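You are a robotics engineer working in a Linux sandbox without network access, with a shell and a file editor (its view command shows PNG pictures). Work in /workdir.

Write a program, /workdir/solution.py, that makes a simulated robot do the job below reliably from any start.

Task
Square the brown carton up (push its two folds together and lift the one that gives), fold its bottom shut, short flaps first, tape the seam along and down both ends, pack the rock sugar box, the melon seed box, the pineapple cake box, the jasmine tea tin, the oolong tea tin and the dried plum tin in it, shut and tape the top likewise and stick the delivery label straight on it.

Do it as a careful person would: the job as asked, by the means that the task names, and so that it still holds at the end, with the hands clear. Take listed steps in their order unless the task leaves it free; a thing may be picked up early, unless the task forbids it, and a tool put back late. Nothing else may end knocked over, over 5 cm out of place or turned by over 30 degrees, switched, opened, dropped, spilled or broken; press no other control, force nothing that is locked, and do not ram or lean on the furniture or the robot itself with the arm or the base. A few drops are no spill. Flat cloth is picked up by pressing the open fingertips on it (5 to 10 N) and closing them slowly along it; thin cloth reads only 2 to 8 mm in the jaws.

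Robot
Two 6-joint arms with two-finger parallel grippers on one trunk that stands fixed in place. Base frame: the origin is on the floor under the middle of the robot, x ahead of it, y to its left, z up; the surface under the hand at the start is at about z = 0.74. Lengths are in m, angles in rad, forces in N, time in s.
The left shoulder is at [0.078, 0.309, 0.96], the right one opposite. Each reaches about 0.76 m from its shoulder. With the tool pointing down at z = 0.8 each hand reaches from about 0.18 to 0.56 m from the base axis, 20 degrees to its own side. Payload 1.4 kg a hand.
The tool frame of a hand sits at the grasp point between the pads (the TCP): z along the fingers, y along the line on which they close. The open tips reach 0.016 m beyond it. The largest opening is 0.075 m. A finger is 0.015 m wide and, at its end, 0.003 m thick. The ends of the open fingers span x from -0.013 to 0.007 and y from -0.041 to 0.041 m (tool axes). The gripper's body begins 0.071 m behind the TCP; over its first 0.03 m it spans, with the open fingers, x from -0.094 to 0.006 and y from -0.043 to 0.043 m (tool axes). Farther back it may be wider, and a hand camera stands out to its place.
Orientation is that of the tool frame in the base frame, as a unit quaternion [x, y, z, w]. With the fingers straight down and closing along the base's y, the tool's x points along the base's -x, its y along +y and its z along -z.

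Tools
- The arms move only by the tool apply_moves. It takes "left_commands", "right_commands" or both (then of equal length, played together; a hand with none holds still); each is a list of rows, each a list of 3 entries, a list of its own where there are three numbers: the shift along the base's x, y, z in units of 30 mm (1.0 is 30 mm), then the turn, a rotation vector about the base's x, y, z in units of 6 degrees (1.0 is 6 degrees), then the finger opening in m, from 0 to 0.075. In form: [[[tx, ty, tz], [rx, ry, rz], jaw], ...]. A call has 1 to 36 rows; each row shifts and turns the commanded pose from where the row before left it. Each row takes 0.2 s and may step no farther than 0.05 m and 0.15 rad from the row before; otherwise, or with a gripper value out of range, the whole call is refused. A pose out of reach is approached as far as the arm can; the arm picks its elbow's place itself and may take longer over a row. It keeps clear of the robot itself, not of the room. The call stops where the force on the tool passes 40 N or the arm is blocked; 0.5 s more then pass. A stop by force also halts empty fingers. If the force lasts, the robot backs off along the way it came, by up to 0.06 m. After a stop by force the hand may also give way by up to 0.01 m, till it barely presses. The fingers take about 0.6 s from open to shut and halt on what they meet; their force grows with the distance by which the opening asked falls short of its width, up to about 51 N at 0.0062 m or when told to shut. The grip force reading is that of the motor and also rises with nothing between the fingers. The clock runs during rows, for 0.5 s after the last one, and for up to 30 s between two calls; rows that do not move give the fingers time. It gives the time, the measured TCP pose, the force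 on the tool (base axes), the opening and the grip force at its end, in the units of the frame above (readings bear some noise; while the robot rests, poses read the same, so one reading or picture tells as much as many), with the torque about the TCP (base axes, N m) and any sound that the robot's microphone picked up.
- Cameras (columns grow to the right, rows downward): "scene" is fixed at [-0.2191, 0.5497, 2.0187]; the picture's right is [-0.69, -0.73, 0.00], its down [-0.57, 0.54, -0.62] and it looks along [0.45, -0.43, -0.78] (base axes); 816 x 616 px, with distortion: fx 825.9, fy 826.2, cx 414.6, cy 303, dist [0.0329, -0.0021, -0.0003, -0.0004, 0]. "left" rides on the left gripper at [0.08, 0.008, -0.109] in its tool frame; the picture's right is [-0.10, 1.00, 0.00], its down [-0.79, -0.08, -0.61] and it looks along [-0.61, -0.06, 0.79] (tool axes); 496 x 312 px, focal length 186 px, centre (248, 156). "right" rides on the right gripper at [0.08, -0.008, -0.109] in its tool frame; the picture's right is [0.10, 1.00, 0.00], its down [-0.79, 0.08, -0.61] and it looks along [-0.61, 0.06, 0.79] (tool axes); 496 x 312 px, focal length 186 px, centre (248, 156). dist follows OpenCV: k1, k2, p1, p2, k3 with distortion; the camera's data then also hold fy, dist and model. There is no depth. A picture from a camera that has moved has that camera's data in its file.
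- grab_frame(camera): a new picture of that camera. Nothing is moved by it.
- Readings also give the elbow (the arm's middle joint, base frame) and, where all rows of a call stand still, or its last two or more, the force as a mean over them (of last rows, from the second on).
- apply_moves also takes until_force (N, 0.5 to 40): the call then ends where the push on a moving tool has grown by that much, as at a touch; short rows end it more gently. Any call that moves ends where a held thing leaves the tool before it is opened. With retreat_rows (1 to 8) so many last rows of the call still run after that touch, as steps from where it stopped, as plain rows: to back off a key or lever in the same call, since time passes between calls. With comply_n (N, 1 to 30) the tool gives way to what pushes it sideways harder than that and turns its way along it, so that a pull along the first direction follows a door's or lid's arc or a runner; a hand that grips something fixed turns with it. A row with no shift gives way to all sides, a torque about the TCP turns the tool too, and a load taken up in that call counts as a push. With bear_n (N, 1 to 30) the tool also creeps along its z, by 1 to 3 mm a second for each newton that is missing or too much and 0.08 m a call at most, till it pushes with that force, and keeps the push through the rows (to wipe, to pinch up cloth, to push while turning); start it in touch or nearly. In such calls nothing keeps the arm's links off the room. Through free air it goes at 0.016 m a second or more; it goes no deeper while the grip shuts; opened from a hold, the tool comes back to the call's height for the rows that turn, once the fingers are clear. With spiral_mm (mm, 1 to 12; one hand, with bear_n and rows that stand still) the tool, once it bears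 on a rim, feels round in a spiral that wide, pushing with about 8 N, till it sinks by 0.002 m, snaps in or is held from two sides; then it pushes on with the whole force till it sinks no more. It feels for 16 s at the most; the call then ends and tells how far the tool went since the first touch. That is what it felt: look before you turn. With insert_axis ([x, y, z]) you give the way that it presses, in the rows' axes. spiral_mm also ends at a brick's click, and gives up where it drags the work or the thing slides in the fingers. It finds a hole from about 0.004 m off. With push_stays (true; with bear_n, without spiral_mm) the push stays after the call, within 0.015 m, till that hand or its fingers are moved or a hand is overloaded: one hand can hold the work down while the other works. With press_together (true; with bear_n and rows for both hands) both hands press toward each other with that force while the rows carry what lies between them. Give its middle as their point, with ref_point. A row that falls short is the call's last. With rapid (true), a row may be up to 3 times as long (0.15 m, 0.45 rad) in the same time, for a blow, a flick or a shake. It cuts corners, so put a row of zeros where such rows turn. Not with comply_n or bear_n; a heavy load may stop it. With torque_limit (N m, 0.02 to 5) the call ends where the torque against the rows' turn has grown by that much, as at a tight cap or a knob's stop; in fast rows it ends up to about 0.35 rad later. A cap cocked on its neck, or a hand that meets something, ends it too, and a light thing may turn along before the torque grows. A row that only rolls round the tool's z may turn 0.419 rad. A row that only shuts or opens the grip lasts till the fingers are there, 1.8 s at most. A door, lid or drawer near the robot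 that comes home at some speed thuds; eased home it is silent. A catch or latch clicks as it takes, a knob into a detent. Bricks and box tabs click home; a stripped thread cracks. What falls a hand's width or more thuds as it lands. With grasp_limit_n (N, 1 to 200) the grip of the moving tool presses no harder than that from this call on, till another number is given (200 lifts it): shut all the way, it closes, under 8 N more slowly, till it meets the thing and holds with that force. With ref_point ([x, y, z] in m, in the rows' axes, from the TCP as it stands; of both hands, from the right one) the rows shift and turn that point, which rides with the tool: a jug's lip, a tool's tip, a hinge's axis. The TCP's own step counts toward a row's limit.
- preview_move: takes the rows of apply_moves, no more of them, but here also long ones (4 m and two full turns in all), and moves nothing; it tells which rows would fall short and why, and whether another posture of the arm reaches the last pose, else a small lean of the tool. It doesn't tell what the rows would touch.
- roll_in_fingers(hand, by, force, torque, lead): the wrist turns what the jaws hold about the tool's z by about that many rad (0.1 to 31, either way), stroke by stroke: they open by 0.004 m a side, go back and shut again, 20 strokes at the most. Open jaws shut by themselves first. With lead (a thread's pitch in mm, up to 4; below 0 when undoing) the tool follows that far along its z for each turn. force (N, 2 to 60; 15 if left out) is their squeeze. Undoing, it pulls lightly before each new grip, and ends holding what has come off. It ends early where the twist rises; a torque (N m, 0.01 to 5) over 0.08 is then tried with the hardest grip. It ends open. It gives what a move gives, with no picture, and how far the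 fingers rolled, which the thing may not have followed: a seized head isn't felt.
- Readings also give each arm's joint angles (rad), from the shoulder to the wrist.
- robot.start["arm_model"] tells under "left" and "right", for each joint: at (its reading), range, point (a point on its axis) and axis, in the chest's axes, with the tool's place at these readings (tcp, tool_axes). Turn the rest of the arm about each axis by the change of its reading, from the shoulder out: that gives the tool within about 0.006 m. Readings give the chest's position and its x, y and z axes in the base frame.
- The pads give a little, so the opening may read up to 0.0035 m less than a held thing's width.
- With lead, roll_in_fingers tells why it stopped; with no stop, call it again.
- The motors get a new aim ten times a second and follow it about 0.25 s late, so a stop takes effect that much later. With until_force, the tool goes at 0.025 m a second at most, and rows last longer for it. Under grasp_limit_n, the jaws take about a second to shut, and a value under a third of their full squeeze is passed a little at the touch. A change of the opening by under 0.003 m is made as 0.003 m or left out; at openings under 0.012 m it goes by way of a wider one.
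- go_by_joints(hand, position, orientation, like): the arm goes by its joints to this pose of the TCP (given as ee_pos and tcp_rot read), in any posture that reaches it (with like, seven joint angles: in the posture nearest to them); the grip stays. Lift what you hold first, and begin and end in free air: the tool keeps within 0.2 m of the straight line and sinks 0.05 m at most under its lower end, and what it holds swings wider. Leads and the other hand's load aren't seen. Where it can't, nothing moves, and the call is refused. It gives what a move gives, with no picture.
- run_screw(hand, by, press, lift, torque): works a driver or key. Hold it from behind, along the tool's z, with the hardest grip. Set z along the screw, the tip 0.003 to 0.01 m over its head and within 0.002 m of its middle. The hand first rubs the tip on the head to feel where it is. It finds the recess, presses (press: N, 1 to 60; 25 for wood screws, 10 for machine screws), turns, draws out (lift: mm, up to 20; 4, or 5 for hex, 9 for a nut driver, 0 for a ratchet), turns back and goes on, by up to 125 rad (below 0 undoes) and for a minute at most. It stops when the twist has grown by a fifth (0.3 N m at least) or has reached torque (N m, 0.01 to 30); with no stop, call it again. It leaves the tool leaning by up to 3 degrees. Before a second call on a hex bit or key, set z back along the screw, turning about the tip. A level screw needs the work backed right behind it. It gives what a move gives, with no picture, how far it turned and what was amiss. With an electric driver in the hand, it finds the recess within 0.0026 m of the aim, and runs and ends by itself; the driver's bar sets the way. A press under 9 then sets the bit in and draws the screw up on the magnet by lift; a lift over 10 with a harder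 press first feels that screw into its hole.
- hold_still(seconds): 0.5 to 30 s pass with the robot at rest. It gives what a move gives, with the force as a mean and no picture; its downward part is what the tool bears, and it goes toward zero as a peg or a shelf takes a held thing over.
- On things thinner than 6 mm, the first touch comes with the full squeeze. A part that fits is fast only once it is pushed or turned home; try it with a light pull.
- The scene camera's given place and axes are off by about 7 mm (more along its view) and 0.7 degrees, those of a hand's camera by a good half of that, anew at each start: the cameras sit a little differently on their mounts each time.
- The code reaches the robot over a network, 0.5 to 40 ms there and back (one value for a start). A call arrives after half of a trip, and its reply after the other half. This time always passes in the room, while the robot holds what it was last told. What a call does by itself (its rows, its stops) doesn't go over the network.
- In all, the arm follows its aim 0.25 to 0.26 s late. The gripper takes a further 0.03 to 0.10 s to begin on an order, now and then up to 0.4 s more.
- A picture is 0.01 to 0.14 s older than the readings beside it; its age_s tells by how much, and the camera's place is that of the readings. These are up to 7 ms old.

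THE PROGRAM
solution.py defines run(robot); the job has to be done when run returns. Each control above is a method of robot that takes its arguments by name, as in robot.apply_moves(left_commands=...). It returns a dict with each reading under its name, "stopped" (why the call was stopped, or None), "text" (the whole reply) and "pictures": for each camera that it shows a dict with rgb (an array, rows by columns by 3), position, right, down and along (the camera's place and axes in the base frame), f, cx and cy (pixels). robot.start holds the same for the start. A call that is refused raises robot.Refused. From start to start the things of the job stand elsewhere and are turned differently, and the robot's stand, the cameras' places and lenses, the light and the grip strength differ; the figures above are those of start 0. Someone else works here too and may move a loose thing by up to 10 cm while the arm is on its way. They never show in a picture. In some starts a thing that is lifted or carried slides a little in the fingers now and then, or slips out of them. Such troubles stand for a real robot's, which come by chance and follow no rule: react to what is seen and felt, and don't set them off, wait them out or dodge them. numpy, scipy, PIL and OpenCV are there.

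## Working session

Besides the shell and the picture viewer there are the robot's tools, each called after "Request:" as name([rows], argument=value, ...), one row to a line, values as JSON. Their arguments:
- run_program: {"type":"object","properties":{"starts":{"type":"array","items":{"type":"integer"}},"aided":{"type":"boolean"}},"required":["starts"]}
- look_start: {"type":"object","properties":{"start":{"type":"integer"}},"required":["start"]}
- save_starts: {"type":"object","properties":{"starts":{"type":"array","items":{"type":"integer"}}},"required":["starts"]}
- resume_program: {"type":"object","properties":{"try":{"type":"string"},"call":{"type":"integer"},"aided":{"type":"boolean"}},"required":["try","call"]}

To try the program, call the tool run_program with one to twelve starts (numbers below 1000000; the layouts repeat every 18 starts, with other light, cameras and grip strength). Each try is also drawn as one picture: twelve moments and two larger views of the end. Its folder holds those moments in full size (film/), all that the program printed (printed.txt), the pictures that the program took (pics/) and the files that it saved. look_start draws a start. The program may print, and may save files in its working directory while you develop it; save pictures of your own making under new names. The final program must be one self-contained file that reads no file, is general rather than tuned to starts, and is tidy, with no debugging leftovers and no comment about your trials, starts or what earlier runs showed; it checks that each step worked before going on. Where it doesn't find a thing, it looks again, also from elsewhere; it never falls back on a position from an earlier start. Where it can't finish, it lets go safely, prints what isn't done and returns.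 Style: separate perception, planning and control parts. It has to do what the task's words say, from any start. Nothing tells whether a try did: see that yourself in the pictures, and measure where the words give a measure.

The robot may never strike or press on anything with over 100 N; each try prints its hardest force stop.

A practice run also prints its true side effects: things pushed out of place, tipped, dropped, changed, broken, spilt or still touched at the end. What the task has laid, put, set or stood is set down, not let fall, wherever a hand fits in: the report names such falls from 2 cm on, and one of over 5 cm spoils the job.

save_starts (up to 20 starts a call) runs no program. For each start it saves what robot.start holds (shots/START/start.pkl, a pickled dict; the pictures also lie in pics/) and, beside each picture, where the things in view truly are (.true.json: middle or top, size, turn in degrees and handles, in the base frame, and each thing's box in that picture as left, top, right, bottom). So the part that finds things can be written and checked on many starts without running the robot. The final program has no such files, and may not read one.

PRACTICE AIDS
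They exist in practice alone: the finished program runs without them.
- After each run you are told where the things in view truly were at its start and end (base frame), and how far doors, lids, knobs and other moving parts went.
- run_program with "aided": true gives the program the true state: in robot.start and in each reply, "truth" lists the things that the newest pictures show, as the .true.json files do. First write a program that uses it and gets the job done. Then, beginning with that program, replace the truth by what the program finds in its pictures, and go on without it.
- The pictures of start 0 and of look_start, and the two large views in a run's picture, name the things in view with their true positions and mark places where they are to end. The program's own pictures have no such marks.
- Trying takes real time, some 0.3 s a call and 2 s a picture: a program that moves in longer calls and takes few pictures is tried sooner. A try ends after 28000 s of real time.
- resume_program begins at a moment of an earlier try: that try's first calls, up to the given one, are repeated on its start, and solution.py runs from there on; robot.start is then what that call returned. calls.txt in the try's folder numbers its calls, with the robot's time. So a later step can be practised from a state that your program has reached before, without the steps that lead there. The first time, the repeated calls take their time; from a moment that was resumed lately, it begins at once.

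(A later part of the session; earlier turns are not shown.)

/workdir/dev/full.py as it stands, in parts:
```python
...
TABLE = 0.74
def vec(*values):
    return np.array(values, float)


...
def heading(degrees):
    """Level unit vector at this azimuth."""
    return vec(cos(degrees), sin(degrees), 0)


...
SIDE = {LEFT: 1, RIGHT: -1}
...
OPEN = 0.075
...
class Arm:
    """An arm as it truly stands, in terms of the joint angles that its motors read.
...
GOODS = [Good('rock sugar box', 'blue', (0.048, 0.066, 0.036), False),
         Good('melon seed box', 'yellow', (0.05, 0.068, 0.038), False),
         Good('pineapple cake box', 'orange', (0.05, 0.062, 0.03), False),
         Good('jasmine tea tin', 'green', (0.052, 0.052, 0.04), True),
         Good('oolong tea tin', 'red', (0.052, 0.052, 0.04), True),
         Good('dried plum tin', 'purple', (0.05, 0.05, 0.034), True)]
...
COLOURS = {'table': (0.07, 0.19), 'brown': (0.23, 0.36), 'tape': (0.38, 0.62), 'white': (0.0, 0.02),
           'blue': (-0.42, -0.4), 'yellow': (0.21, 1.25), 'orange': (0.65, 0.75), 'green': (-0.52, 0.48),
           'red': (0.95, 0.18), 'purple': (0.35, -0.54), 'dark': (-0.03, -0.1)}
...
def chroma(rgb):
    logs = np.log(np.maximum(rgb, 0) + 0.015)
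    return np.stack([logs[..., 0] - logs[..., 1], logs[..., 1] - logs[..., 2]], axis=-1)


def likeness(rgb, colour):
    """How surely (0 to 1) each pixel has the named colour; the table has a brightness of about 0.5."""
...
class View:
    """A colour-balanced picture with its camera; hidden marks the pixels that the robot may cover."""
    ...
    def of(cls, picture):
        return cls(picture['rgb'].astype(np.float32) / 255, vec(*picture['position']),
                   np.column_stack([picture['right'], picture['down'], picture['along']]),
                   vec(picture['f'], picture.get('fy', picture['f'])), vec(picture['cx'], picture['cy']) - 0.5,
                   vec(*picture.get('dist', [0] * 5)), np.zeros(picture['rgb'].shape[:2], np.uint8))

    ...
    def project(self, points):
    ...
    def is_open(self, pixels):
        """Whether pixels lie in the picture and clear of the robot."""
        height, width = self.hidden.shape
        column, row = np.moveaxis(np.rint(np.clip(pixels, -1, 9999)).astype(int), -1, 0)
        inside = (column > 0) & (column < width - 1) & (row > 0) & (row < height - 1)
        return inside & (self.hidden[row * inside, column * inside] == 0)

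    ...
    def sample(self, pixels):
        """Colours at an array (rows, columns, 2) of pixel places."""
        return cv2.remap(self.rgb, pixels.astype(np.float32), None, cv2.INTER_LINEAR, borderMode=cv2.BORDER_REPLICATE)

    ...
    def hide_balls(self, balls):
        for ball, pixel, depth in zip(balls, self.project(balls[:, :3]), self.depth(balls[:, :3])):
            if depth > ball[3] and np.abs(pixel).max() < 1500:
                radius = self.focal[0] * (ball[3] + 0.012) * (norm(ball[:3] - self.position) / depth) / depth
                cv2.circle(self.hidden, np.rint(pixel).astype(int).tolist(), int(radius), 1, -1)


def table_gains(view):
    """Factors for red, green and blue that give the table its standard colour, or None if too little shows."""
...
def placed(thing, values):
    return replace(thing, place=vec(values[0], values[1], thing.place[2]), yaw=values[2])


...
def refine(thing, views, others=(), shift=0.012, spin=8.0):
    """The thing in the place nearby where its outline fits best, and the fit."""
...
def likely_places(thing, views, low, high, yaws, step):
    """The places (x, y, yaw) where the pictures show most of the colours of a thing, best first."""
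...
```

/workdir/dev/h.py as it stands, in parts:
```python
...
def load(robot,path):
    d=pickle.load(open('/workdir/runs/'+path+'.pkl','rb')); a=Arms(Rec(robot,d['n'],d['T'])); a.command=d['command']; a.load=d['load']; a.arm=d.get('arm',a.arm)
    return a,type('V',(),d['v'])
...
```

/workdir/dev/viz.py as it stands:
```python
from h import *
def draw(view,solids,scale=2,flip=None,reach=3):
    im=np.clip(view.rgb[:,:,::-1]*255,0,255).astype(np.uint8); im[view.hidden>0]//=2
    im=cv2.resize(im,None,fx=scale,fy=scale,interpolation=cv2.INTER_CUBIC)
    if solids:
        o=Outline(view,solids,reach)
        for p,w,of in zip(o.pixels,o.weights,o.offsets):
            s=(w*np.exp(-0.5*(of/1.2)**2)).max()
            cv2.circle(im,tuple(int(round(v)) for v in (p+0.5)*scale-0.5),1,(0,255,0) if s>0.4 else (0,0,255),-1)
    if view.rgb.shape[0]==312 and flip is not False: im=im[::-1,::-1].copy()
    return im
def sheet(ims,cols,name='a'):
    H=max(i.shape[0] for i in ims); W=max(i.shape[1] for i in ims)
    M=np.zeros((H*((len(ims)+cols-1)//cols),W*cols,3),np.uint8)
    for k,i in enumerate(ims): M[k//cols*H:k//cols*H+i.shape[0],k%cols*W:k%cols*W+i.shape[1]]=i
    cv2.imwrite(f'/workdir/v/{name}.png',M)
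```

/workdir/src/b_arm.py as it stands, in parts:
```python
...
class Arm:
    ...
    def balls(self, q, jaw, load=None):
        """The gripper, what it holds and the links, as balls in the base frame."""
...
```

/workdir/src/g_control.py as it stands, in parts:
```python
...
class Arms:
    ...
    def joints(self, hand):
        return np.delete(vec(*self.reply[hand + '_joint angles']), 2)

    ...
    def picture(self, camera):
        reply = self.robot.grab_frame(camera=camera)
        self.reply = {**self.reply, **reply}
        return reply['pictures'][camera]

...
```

View /workdir/v/a.png

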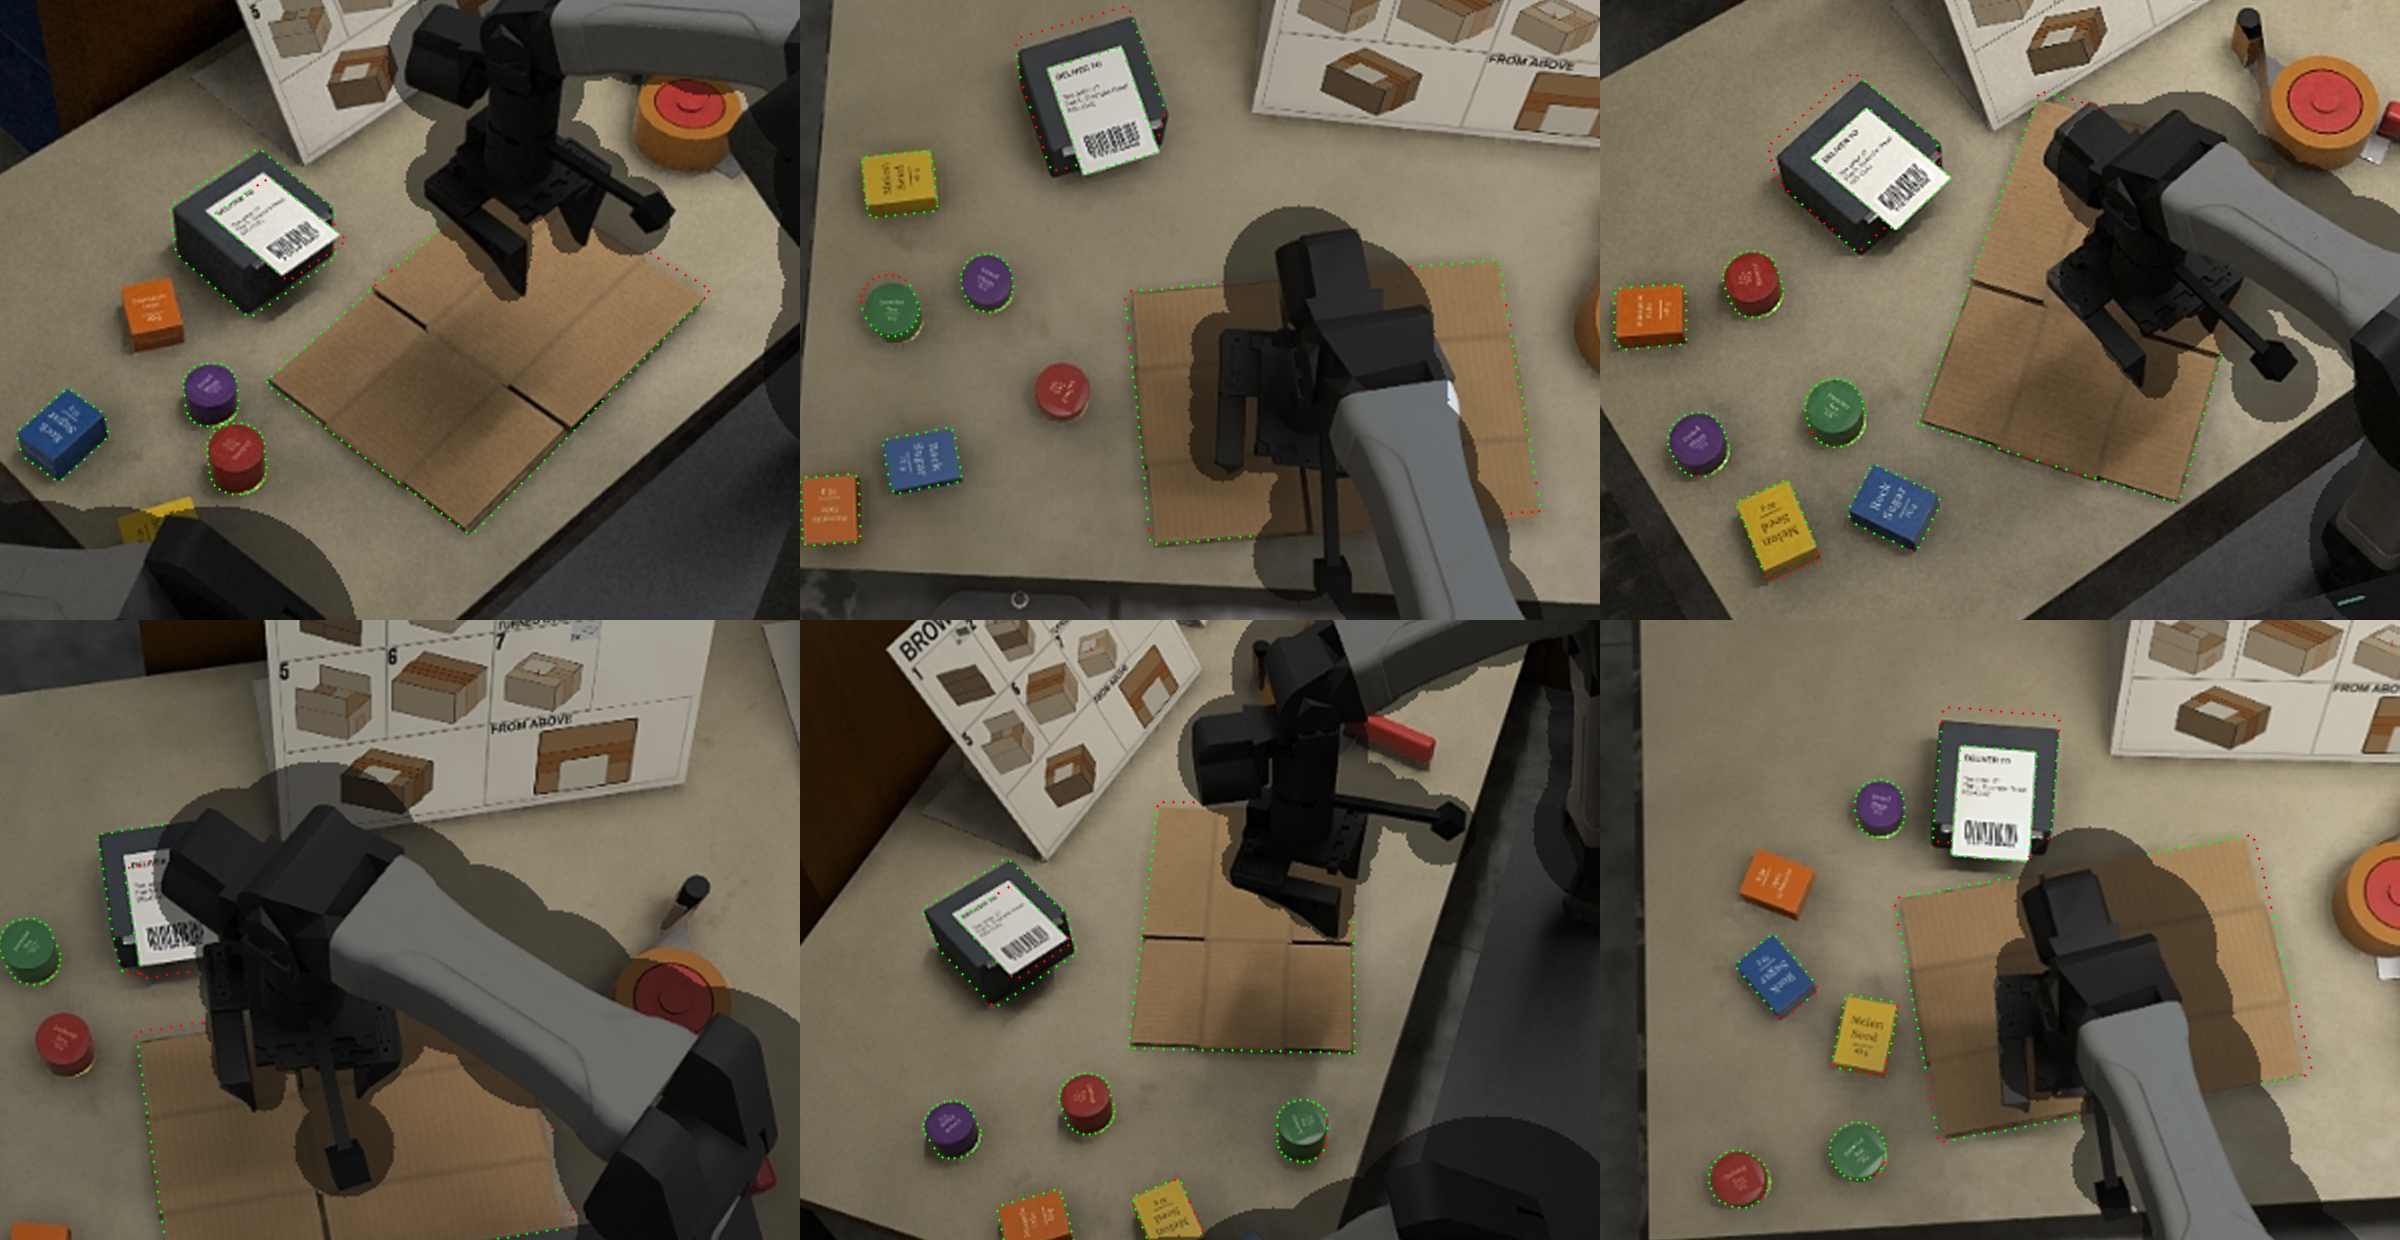

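Request:
run_program(starts=[0,4,10], aided=true)

```text
start 0: the program ran to its end; ended at 68 s after 33 calls; force stops 0; side effects: none; picture: runs/052_start0/film.png
truly, at the start (base frame, m): brown carton middle [0.411, -0.158, 0.742], turned -86.0 degrees; rock sugar box middle [0.603, 0.145, 0.758], turned 8.0 degrees; brown carton inside top [0.366, -0.162, 0.818], turned -86.0 degrees; melon seed box middle [0.45, 0.15, 0.759], turned 157.0 degrees; pineapple cake box middle [0.66, -0.007, 0.755], turned -118.0 degrees; jasmine tea tin middle [0.34, 0.171, 0.76], turned -101.0 degrees; oolong tea tin middle [0.47, 0.046, 0.76], turned 104.0 degrees; dried plum tin middle [0.544, 0.015, 0.757], turned -81.0 degrees; delivery label middle [0.629, -0.14, 0.815], turned -90.0 degrees; brown carton front bottom flap middle [0.322, -0.165, 0.742], turned to 0.0 degrees (shut 90.0, open 0.0); brown carton left bottom flap middle [0.324, -0.13, 0.748], turned to 0.0 degrees (shut 90.0, open 0.0); brown carton back bottom flap middle [0.333, -0.314, 0.751], turned to 0.0 degrees (shut 90.0, open 0.0); brown carton left wall middle [0.408, -0.123, 0.748], turned to 2.0 degrees (shut 90.0, open 0.0); brown carton back wall middle [0.422, -0.308, 0.751], turned to 178.0 degrees (shut 90.0, open 0.0); brown carton front top flap middle [0.5, -0.152, 0.742], turned to 0.0 degrees (shut 90.0, open 0.0); brown carton left top flap middle [0.493, -0.117, 0.748], turned to 0.0 degrees (shut 90.0, open 0.0)
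truly, at the end (base frame, m): brown carton middle [0.411, -0.158, 0.742], turned -86.0 degrees; rock sugar box middle [0.603, 0.145, 0.758], turned 8.0 degrees; brown carton inside top [0.366, -0.162, 0.818], turned -86.0 degrees; melon seed box middle [0.45, 0.15, 0.759], turned 157.0 degrees; pineapple cake box middle [0.66, -0.007, 0.755], turned -118.0 degrees; jasmine tea tin middle [0.34, 0.171, 0.76], turned -101.0 degrees; oolong tea tin middle [0.47, 0.046, 0.76], turned 104.0 degrees; dried plum tin middle [0.544, 0.015, 0.757], turned -81.0 degrees; delivery label middle [0.629, -0.14, 0.815], turned -90.0 degrees; brown carton back bottom flap middle [0.333, -0.314, 0.751], turned to 0.0 degrees (shut 90.0, open 0.0); brown carton back wall middle [0.422, -0.308, 0.751], turned to 178.0 degrees (shut 90.0, open 0.0); red tape gun middle [0.433, -0.603, 0.769], turned 5.0 degrees
truly, parts that move: brown carton front bottom flap turns from 90 (shut) to 0 (open) degrees: 0 at the start, 0 to 0 on the way, 0 at the end; brown carton left bottom flap turns from 90 (shut) to 0 (open) degrees: 0 at the start, 0 to 0 on the way, 0 at the end; brown carton back bottom flap turns from 90 (shut) to 0 (open) degrees: 0 at the start, 0 to 0 on the way, 0 at the end; brown carton left wall turns from 90 (shut) to 0 (open) degrees: 2 at the start, 2 to 2 on the way, 2 at the end; brown carton back wall turns from 90 (shut) to 0 (open) degrees: 178 at the start, 178 to 178 on the way, 178 at the end; brown carton front top flap turns from 90 (shut) to 0 (open) degrees: 0 at the start, 0 to 0 on the way, 0 at the end; brown carton left top flap turns from 90 (shut) to 0 (open) degrees: 0 at the start, 0 to 0 on the way, 0 at the end; brown carton back top flap turns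 from 90 (shut) to 0 (open) degrees: 0 at the start, 0 to 0 on the way, 0 at the end
['carton', 'feeder', 'oolong tea tin', 'dried plum tin'] 1.948959222

start 4: the program ran to its end; ended at 71 s after 33 calls; force stops 0; side effects: none; picture: runs/052_start4/film.png
truly, at the start (base frame, m): brown carton middle [0.473, -0.29, 0.742], turned -68.0 degrees; rock sugar box middle [0.53, -0.104, 0.758], turned 82.0 degrees; brown carton inside top [0.432, -0.307, 0.818], turned -68.0 degrees; melon seed box middle [0.686, -0.004, 0.759], turned -68.0 degrees; pineapple cake box middle [0.425, 0.086, 0.755], turned -134.0 degrees; jasmine tea tin middle [0.319, 0.011, 0.76], turned -159.0 degrees; oolong tea tin middle [0.546, -0.012, 0.76], turned 4.0 degrees; dried plum tin middle [0.396, -0.085, 0.757], turned -101.0 degrees; delivery label middle [0.657, -0.183, 0.815], turned -69.0 degrees; brown carton left bottom flap middle [0.381, -0.289, 0.748], turned to 0.0 degrees (shut 90.0, open 0.0); brown carton front bottom flap middle [0.391, -0.323, 0.742], turned to 0.0 degrees (shut 90.0, open 0.0); brown carton left wall middle [0.46, -0.258, 0.748], turned to 2.0 degrees (shut 90.0, open 0.0); brown carton back bottom flap middle [0.447, -0.462, 0.751], turned to 0.0 degrees (shut 90.0, open 0.0); brown carton left top flap middle [0.539, -0.226, 0.748], turned to 0.0 degrees (shut 90.0, open 0.0); brown carton back wall middle [0.529, -0.429, 0.751], turned to 178.0 degrees (shut 90.0, open 0.0); brown carton front top flap middle [0.556, -0.257, 0.742], turned to 0.0 degrees (shut 90.0, open 0.0)
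truly, at the end (base frame, m): brown carton middle [0.473, -0.29, 0.742], turned -68.0 degrees; rock sugar box middle [0.53, -0.104, 0.758], turned 82.0 degrees; brown carton inside top [0.432, -0.307, 0.818], turned -68.0 degrees; melon seed box middle [0.686, -0.004, 0.759], turned -68.0 degrees; pineapple cake box middle [0.425, 0.086, 0.755], turned -134.0 degrees; jasmine tea tin middle [0.319, 0.011, 0.76], turned -159.0 degrees; oolong tea tin middle [0.546, -0.012, 0.76], turned 4.0 degrees; dried plum tin middle [0.396, -0.085, 0.757], turned -101.0 degrees; delivery label middle [0.657, -0.183, 0.815], turned -69.0 degrees; brown carton front bottom flap middle [0.391, -0.323, 0.742], turned to 0.0 degrees (shut 90.0, open 0.0); brown carton left bottom flap middle [0.381, -0.289, 0.748], turned to 0.0 degrees (shut 90.0, open 0.0); brown carton back bottom flap middle [0.447, -0.462, 0.751], turned to 0.0 degrees (shut 90.0, open 0.0)
truly, parts that move: brown carton left bottom flap turns from 90 (shut) to 0 (open) degrees: 0 at the start, 0 to 0 on the way, 0 at the end; brown carton front bottom flap turns from 90 (shut) to 0 (open) degrees: 0 at the start, 0 to 0 on the way, 0 at the end; brown carton left wall turns from 90 (shut) to 0 (open) degrees: 2 at the start, 2 to 2 on the way, 2 at the end; brown carton back bottom flap turns from 90 (shut) to 0 (open) degrees: 0 at the start, 0 to 0 on the way, 0 at the end; brown carton left top flap turns from 90 (shut) to 0 (open) degrees: 0 at the start, 0 to 0 on the way, 0 at the end; brown carton back wall turns from 90 (shut) to 0 (open) degrees: 178 at the start, 178 to 178 on the way, 178 at the end; brown carton front top flap turns from 90 (shut) to 0 (open) degrees: 0 at the start, 0 to 0 on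 the way, 0 at the end; brown carton back top flap turns from 90 (shut) to 0 (open) degrees: 0 at the start, 0 to 0 on the way, 0 at the end
['carton', 'gun', 'feeder', 'rock sugar box', 'melon seed box', 'pineapple cake box', 'jasmine tea tin', 'oolong tea tin', 'dried plum tin'] 1.8635344619999998

start 10: the program crashed; ended at 50 s after 21 calls; force stops 0; side effects: none; picture: runs/052_start10/film.png
truly, at the start (base frame, m): brown carton middle [0.299, -0.045, 0.742], turned -90.0 degrees; rock sugar box middle [0.21, 0.305, 0.758], turned -28.0 degrees; brown carton inside top [0.254, -0.045, 0.818], turned -90.0 degrees; melon seed box middle [0.551, 0.267, 0.759], turned 110.0 degrees; pineapple cake box middle [0.225, 0.179, 0.755], turned -103.0 degrees; jasmine tea tin middle [0.527, 0.153, 0.76], turned -40.0 degrees; oolong tea tin middle [0.426, 0.13, 0.76], turned -121.0 degrees; dried plum tin middle [0.421, 0.281, 0.757], turned 50.0 degrees; delivery label middle [0.529, 0.01, 0.815], turned -90.0 degrees; brown carton left wall middle [0.299, -0.01, 0.748], turned to 2.0 degrees (shut 90.0, open 0.0); brown carton left bottom flap middle [0.214, -0.01, 0.748], turned to 0.0 degrees (shut 90.0, open 0.0); brown carton front bottom flap middle [0.21, -0.045, 0.742], turned to 0.0 degrees (shut 90.0, open 0.0); brown carton back wall middle [0.299, -0.195, 0.751], turned to 178.0 degrees (shut 90.0, open 0.0); brown carton left top flap middle [0.384, -0.01, 0.748], turned to 0.0 degrees (shut 90.0, open 0.0); brown carton back bottom flap middle [0.21, -0.195, 0.751], turned to 0.0 degrees (shut 90.0, open 0.0); brown carton front top flap middle [0.388, -0.045, 0.742], turned to 0.0 degrees (shut 90.0, open 0.0)
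truly, at the end (base frame, m): brown carton middle [0.299, -0.045, 0.742], turned -90.0 degrees; rock sugar box middle [0.21, 0.305, 0.758], turned -28.0 degrees; brown carton inside top [0.254, -0.045, 0.818], turned -90.0 degrees; melon seed box middle [0.551, 0.267, 0.759], turned 110.0 degrees; pineapple cake box middle [0.225, 0.179, 0.755], turned -103.0 degrees; jasmine tea tin middle [0.527, 0.153, 0.76], turned -40.0 degrees; oolong tea tin middle [0.426, 0.13, 0.76], turned -121.0 degrees; dried plum tin middle [0.421, 0.281, 0.757], turned 50.0 degrees; delivery label middle [0.529, 0.01, 0.815], turned -90.0 degrees; red tape gun middle [0.333, -0.453, 0.769], turned 5.0 degrees; brown carton back wall middle [0.299, -0.195, 0.751], turned to 178.0 degrees (shut 90.0, open 0.0); brown carton back bottom flap middle [0.21, -0.195, 0.751], turned to 0.0 degrees (shut 90.0, open 0.0); brown carton back top flap middle [0.388, -0.195, 0.751], turned to 0.0 degrees (shut 90.0, open 0.0); brown carton front bottom flap middle [0.21, -0.045, 0.742], turned to 0.0 degrees (shut 90.0, open 0.0); long post middle [0.319, -0.671, 0.827], turned 90.0 degrees; long post middle [0.369, -0.671, 0.827], turned 90.0 degrees
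truly, parts that move: brown carton left wall turns from 90 (shut) to 0 (open) degrees: 2 at the start, 2 to 2 on the way, 2 at the end; brown carton left bottom flap turns from 90 (shut) to 0 (open) degrees: 0 at the start, 0 to 0 on the way, 0 at the end; brown carton front bottom flap turns from 90 (shut) to 0 (open) degrees: 0 at the start, 0 to 0 on the way, 0 at the end; brown carton back wall turns from 90 (shut) to 0 (open) degrees: 178 at the start, 178 to 178 on the way, 178 at the end; brown carton left top flap turns from 90 (shut) to 0 (open) degrees: 0 at the start, 0 to 0 on the way, 0 at the end; brown carton back bottom flap turns from 90 (shut) to 0 (open) degrees: 0 at the start, 0 to 0 on the way, 0 at the end; brown carton front top flap turns from 90 (shut) to 0 (open) degrees: 0 at the start, 0 to 0 on the way, 0 at the end; brown carton back top flap turns from 90 (shut) to 0 (open) degrees: 0 at the start, 0 to 0 on the way, 0 at the end
['carton', 'gun', 'feeder', 'rock sugar box', 'melon seed box', 'jasmine tea tin', 'dried plum tin'] 2.0162774750000003
Traceback (most recent call last):
  File "solution.py", line 15, in run
    travel(a,h,Waypoint(*a.arm[h].pose(q),OPEN),keep); shots.append(eyes.shoot(h))
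    ~~~~~~^^^^^^^^^^^^^^^^^^^^^^^^^^^^^^^^^^^^^^^^^^^
  File "/workdir/dev/h.py", line 34, in travel
    a.by_joints(hand,plan_travel(space(a,hand,blocks),a.joints(hand),q1,w.jaw),w.jaw)
    ~~~~~~~~~~~^^^^^^^^^^^^^^^^^^^^^^^^^^^^^^^^^^^^^^^^^^^^^^^^^^^^^^^^^^^^^^^^^^^^^^
  File "/workdir/dev/full.py", line 1215, in by_joints
    self._play({hand: path})
    ~~~~~~~~~~^^^^^^^^^^^^^^
  File "/workdir/dev/full.py", line 1168, in _play
    raise (Slipped if 'left the tool' in why else Trouble)(why.split(';')[0])
full.Trouble: a pose was out of reach
```

```bash
cd /workdir; tail -3 runs/052_start10/calls.txt | cut -c1-600; cat > /tmp/t.py <<'E'
import sys,json; sys.path.insert(0,'/workdir/dev')
from h import *
for s,name in ((0,'pineapple cake box'),(3,'oolong tea tin'),(16,'pineapple cake box'),(9,'melon seed box'),(5,'rock sugar box'),(5,'melon seed box'),(13,'rock sugar box')):
    d=pickle.load(open(f'/workdir/shots/{s}/start.pkl','rb')); v=View.of(d['pictures']['scene'])
    for h in SIDE: v.hide_balls(Arm(h).balls(np.delete(vec(*d[h+'_joint angles']),2),OPEN))
    v.rgb*=table_gains(v)
    T={t['name']:t for t in json.load(open(f'/workdir/shots/{s}/pics/000_scene.true.json'))['things']}
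    g=replace([g for g in GOODS if g.name==name][0],place=TABLE*Z)
    if name not in T: print(s,name,'hidden'); continue
    b=T[name]['box']; c=v.rgb[(b[1]+b[3])//2-5:(b[1]+b[3])//2+5,(b[0]+b[2])//2-5:(b[0]+b[2])//2+5].reshape(-1,3)
    print(s,name,T[name]['centre'],np.median(chroma(c),0),likeness(c,g.colour).mean().round(2))
    for val in itertools.islice(likely_places(g,[v],(0.15,-0.3),(0.9,0.55),[0],0.01),2):
        print('   ',val,[(round(f.share,2),f.points) for _,f in (refine(placed(g,val+sp*Z),[v],[],0.012,12) for sp in (0,45,90))])
E
python3 /tmp/t.py
```

```text
19 46.7 s apply_moves
20 46.8 s grab_frame
21 50.2 s apply_moves
0 pineapple cake box [0.66, -0.007, 0.755] [0.63  0.874] 0.73
    [ 0.63 -0.03  0.  ] [(0.3, 26), (0.17, 24), (0.29, 26)]
    [0.63 0.02 0.  ] [(0.18, 26), (0.32, 24), (0.14, 26)]
3 oolong tea tin [0.4, -0.057, 0.76] [0.763 0.164] 0.8
    [ 0.38 -0.06  0.  ] [(0.13, 26), (0.13, 26), (0.13, 26)]
16 pineapple cake box [0.575, 0.01, 0.755] [0.608 0.815] 0.71
    [0.52 0.03 0.  ] [(0.17, 24), (0.19, 24), (0.13, 24)]
    [ 0.54 -0.02  0.  ] [(0.2, 24), (0.11, 24), (0.13, 24)]
9 melon seed box [0.369, -0.014, 0.759] [0.154 0.731] 0.09
5 rock sugar box [0.34, 0.131, 0.758] [-0.155 -0.229] 0.38
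5 melon seed box [0.671, 0.105, 0.759] [0.203 1.118] 0.98
    [0.66 0.08 0.  ] [(0.28, 22), (0.36, 24), (0.39, 24)]
    [0.66 0.13 0.  ] [(0.32, 22), (0.19, 24), (0.4, 24)]
13 rock sugar box [0.283, 0.184, 0.758] [-0.104 -0.189] 0.01
```

```bash
cd /workdir; cat > /tmp/t.py <<'E'
import sys,json; sys.path.insert(0,'/workdir/dev')
from h import *
im=np.full((800,800,3),255,np.uint8); P=lambda c:np.stack([(c[...,0]+1.2)*260,800-(c[...,1]+1.1)*250],-1).astype(int)
col={'blue':(255,0,0),'yellow':(0,200,200),'orange':(0,128,255),'green':(0,160,0),'red':(0,0,220),'purple':(200,0,160)}
for s in range(18):
    d=pickle.load(open(f'/workdir/shots/{s}/start.pkl','rb')); v=View.of(d['pictures']['scene'])
    for h in SIDE: v.hide_balls(Arm(h).balls(np.delete(vec(*d[h+'_joint angles']),2),OPEN))
    v.rgb*=table_gains(v)
    T={t['name']:t for t in json.load(open(f'/workdir/shots/{s}/pics/000_scene.true.json'))['things']}
    def dots(c,k):
        for p in P(chroma(c)): cv2.circle(im,tuple(map(int,p)),1,k,-1)
    for g in GOODS:
        if g.name in T:
            b=T[g.name]['box']; m=vec(b[0]+b[2],b[1]+b[3])/2; r=0.3*min(b[2]-b[0],b[3]-b[1])
            px=m+r*np.array([heading(a)[:2]*k for a in range(0,360,20) for k in (0.6,1)]); px=px[v.is_open(px)]
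            if len(px): dots(v.sample(px[None])[0],col[g.colour])
    c=T.get('brown carton')
    if c:
        px=v.project(vec(*c['centre'])+np.random.uniform(-0.07,0.07,(60,3))*vec(1,1,0)); px=px[v.is_open(px)]
        if len(px): dots(v.sample(px[None])[0],(40,70,120))
    px=v.project(vec(0.45,-0.5,TABLE)+np.random.uniform(-0.15,0.15,(80,3))*vec(1,1,0)); px=px[v.is_open(px)]
    if len(px): dots(v.sample(px[None])[0],(90,90,90))
for n,c in COLOURS.items(): p=tuple(map(int,P(vec(*c)))); cv2.drawMarker(im,p,(0,0,0),0,14,2)
for x in (-1,-.5,0,.5,1,1.5): cv2.putText(im,str(x),(int((x+1.2)*260),795),0,0.5,0); cv2.putText(im,str(x),(0,int(800-(x+1.1)*250)),0,0.5,0)
cv2.imwrite('v/a.png',im)
E
python3 /tmp/t.py
```

```text
Traceback (most recent call last):
  File "/tmp/t.py", line 14, in <module>
    b=T[g.name]['box']; m=vec(b[0]+b[2],b[1]+b[3])/2; r=0.3*min(b[2]-b[0],b[3]-b[1])
      ~~~~~~~~~^^^^^^^
KeyError: 'box'
```

View /workdir/v/a.png

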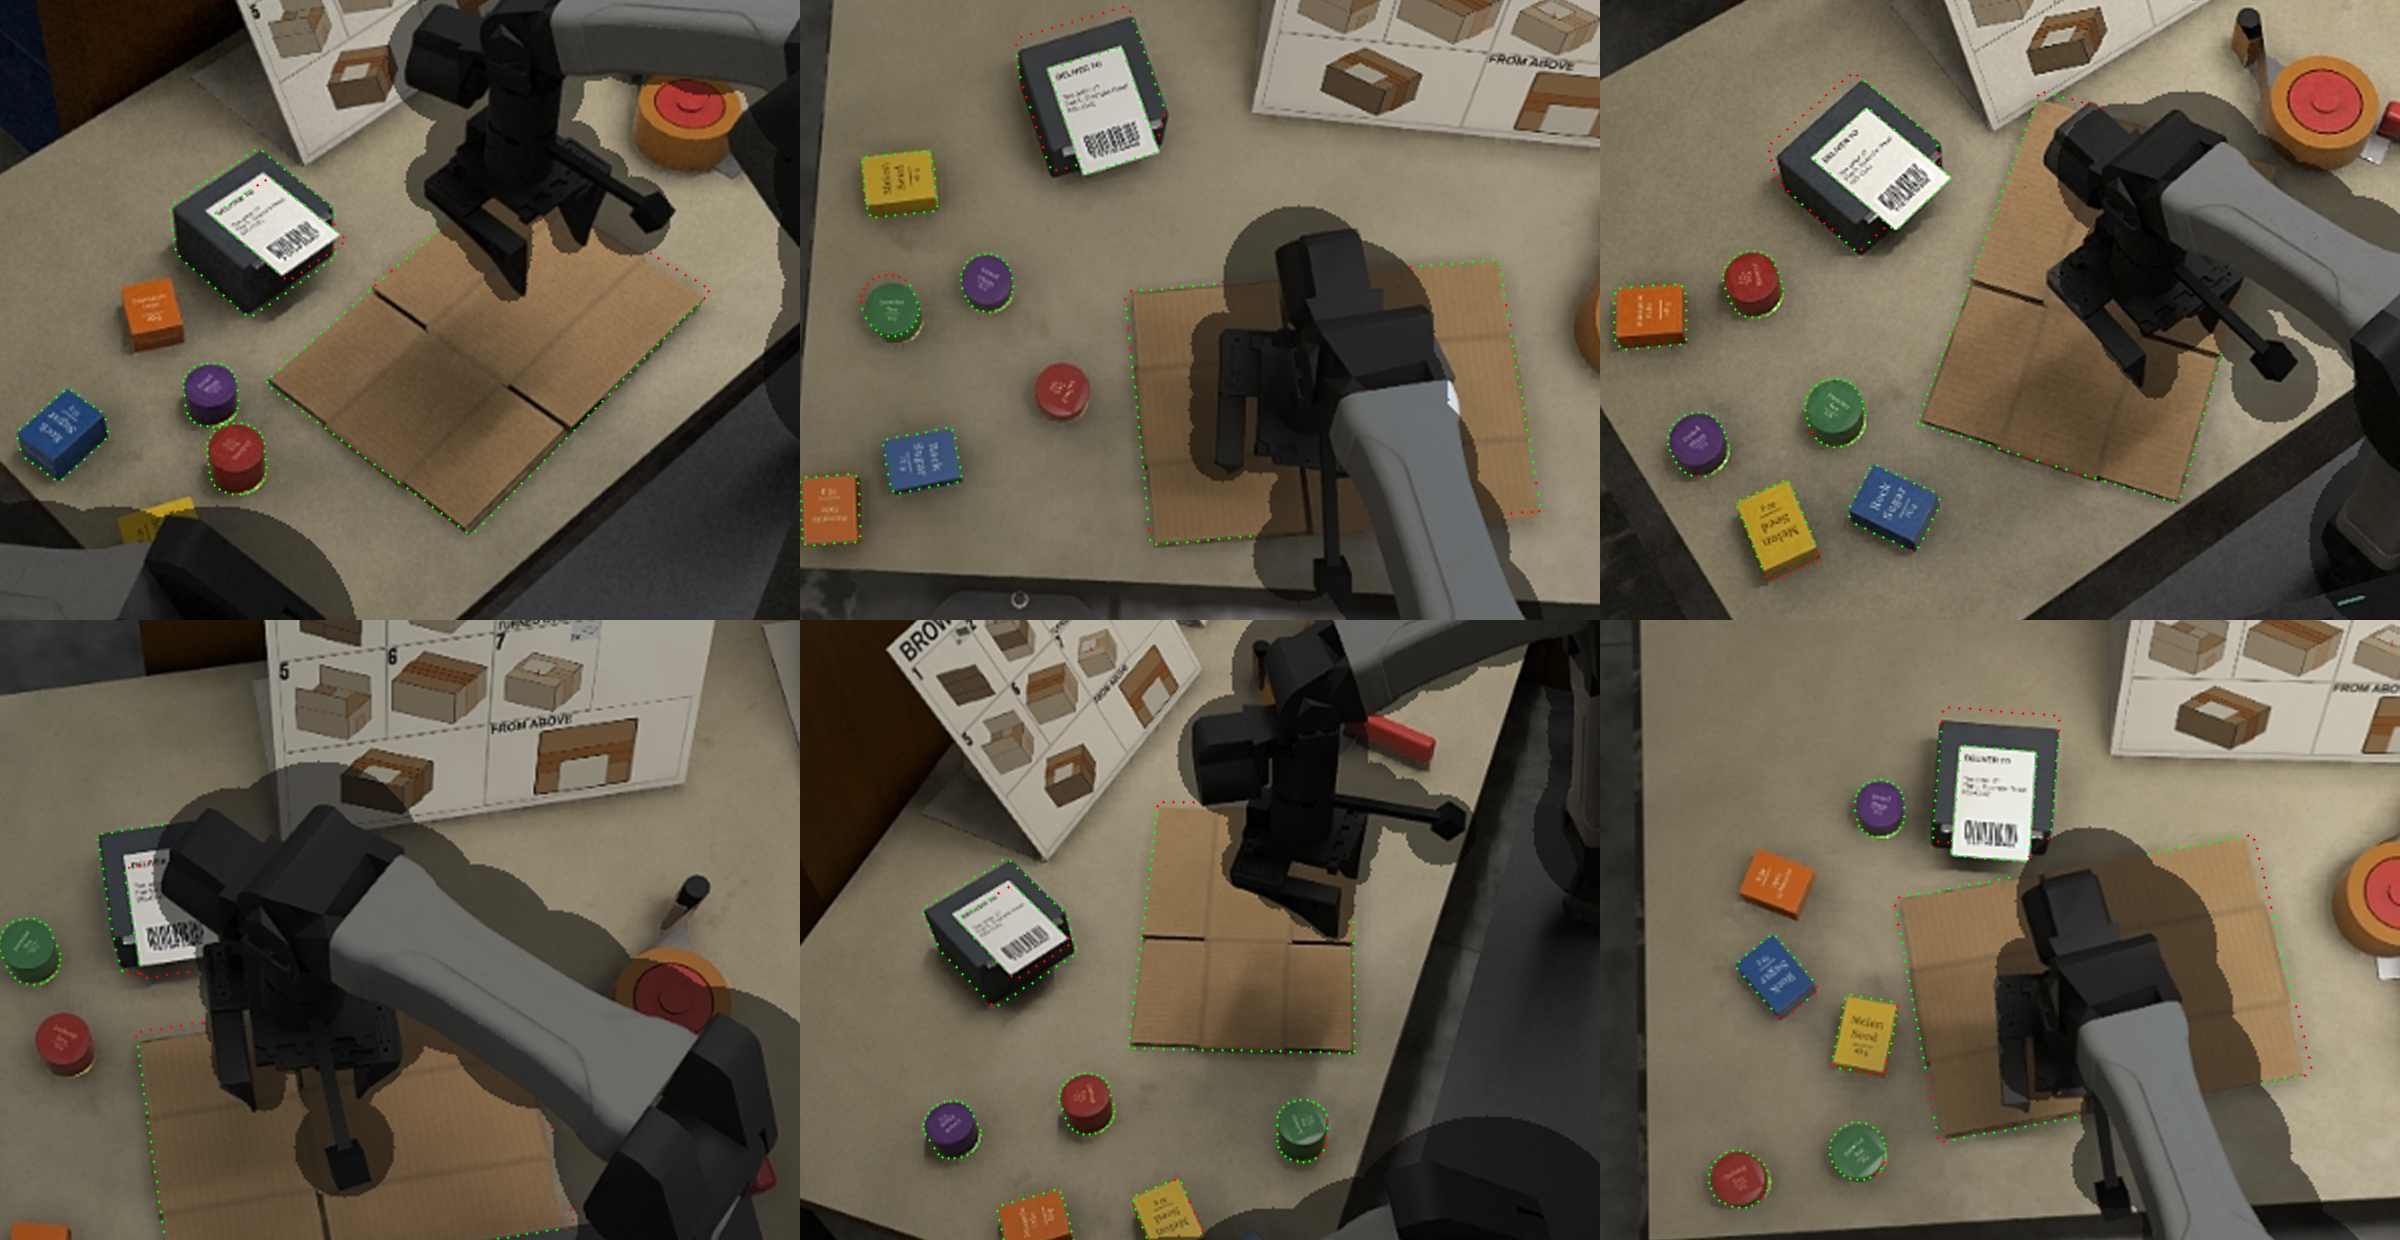

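```bash
cd /workdir; rm v/a.png; sed -i "s/if g.name in T:/if 'box' in T.get(g.name,{}):/" /tmp/t.py; sed -i "s#cv2.imwrite(f'/workdir/v/{name}.png',M)#k=min(1,1500/M.shape[1]); cv2.imwrite(f'/workdir/v/{name}.png',cv2.resize(M,None,fx=k,fy=k,interpolation=cv2.INTER_AREA))#" dev/viz.py; python3 /tmp/t.py
```

```text
(no output)
```

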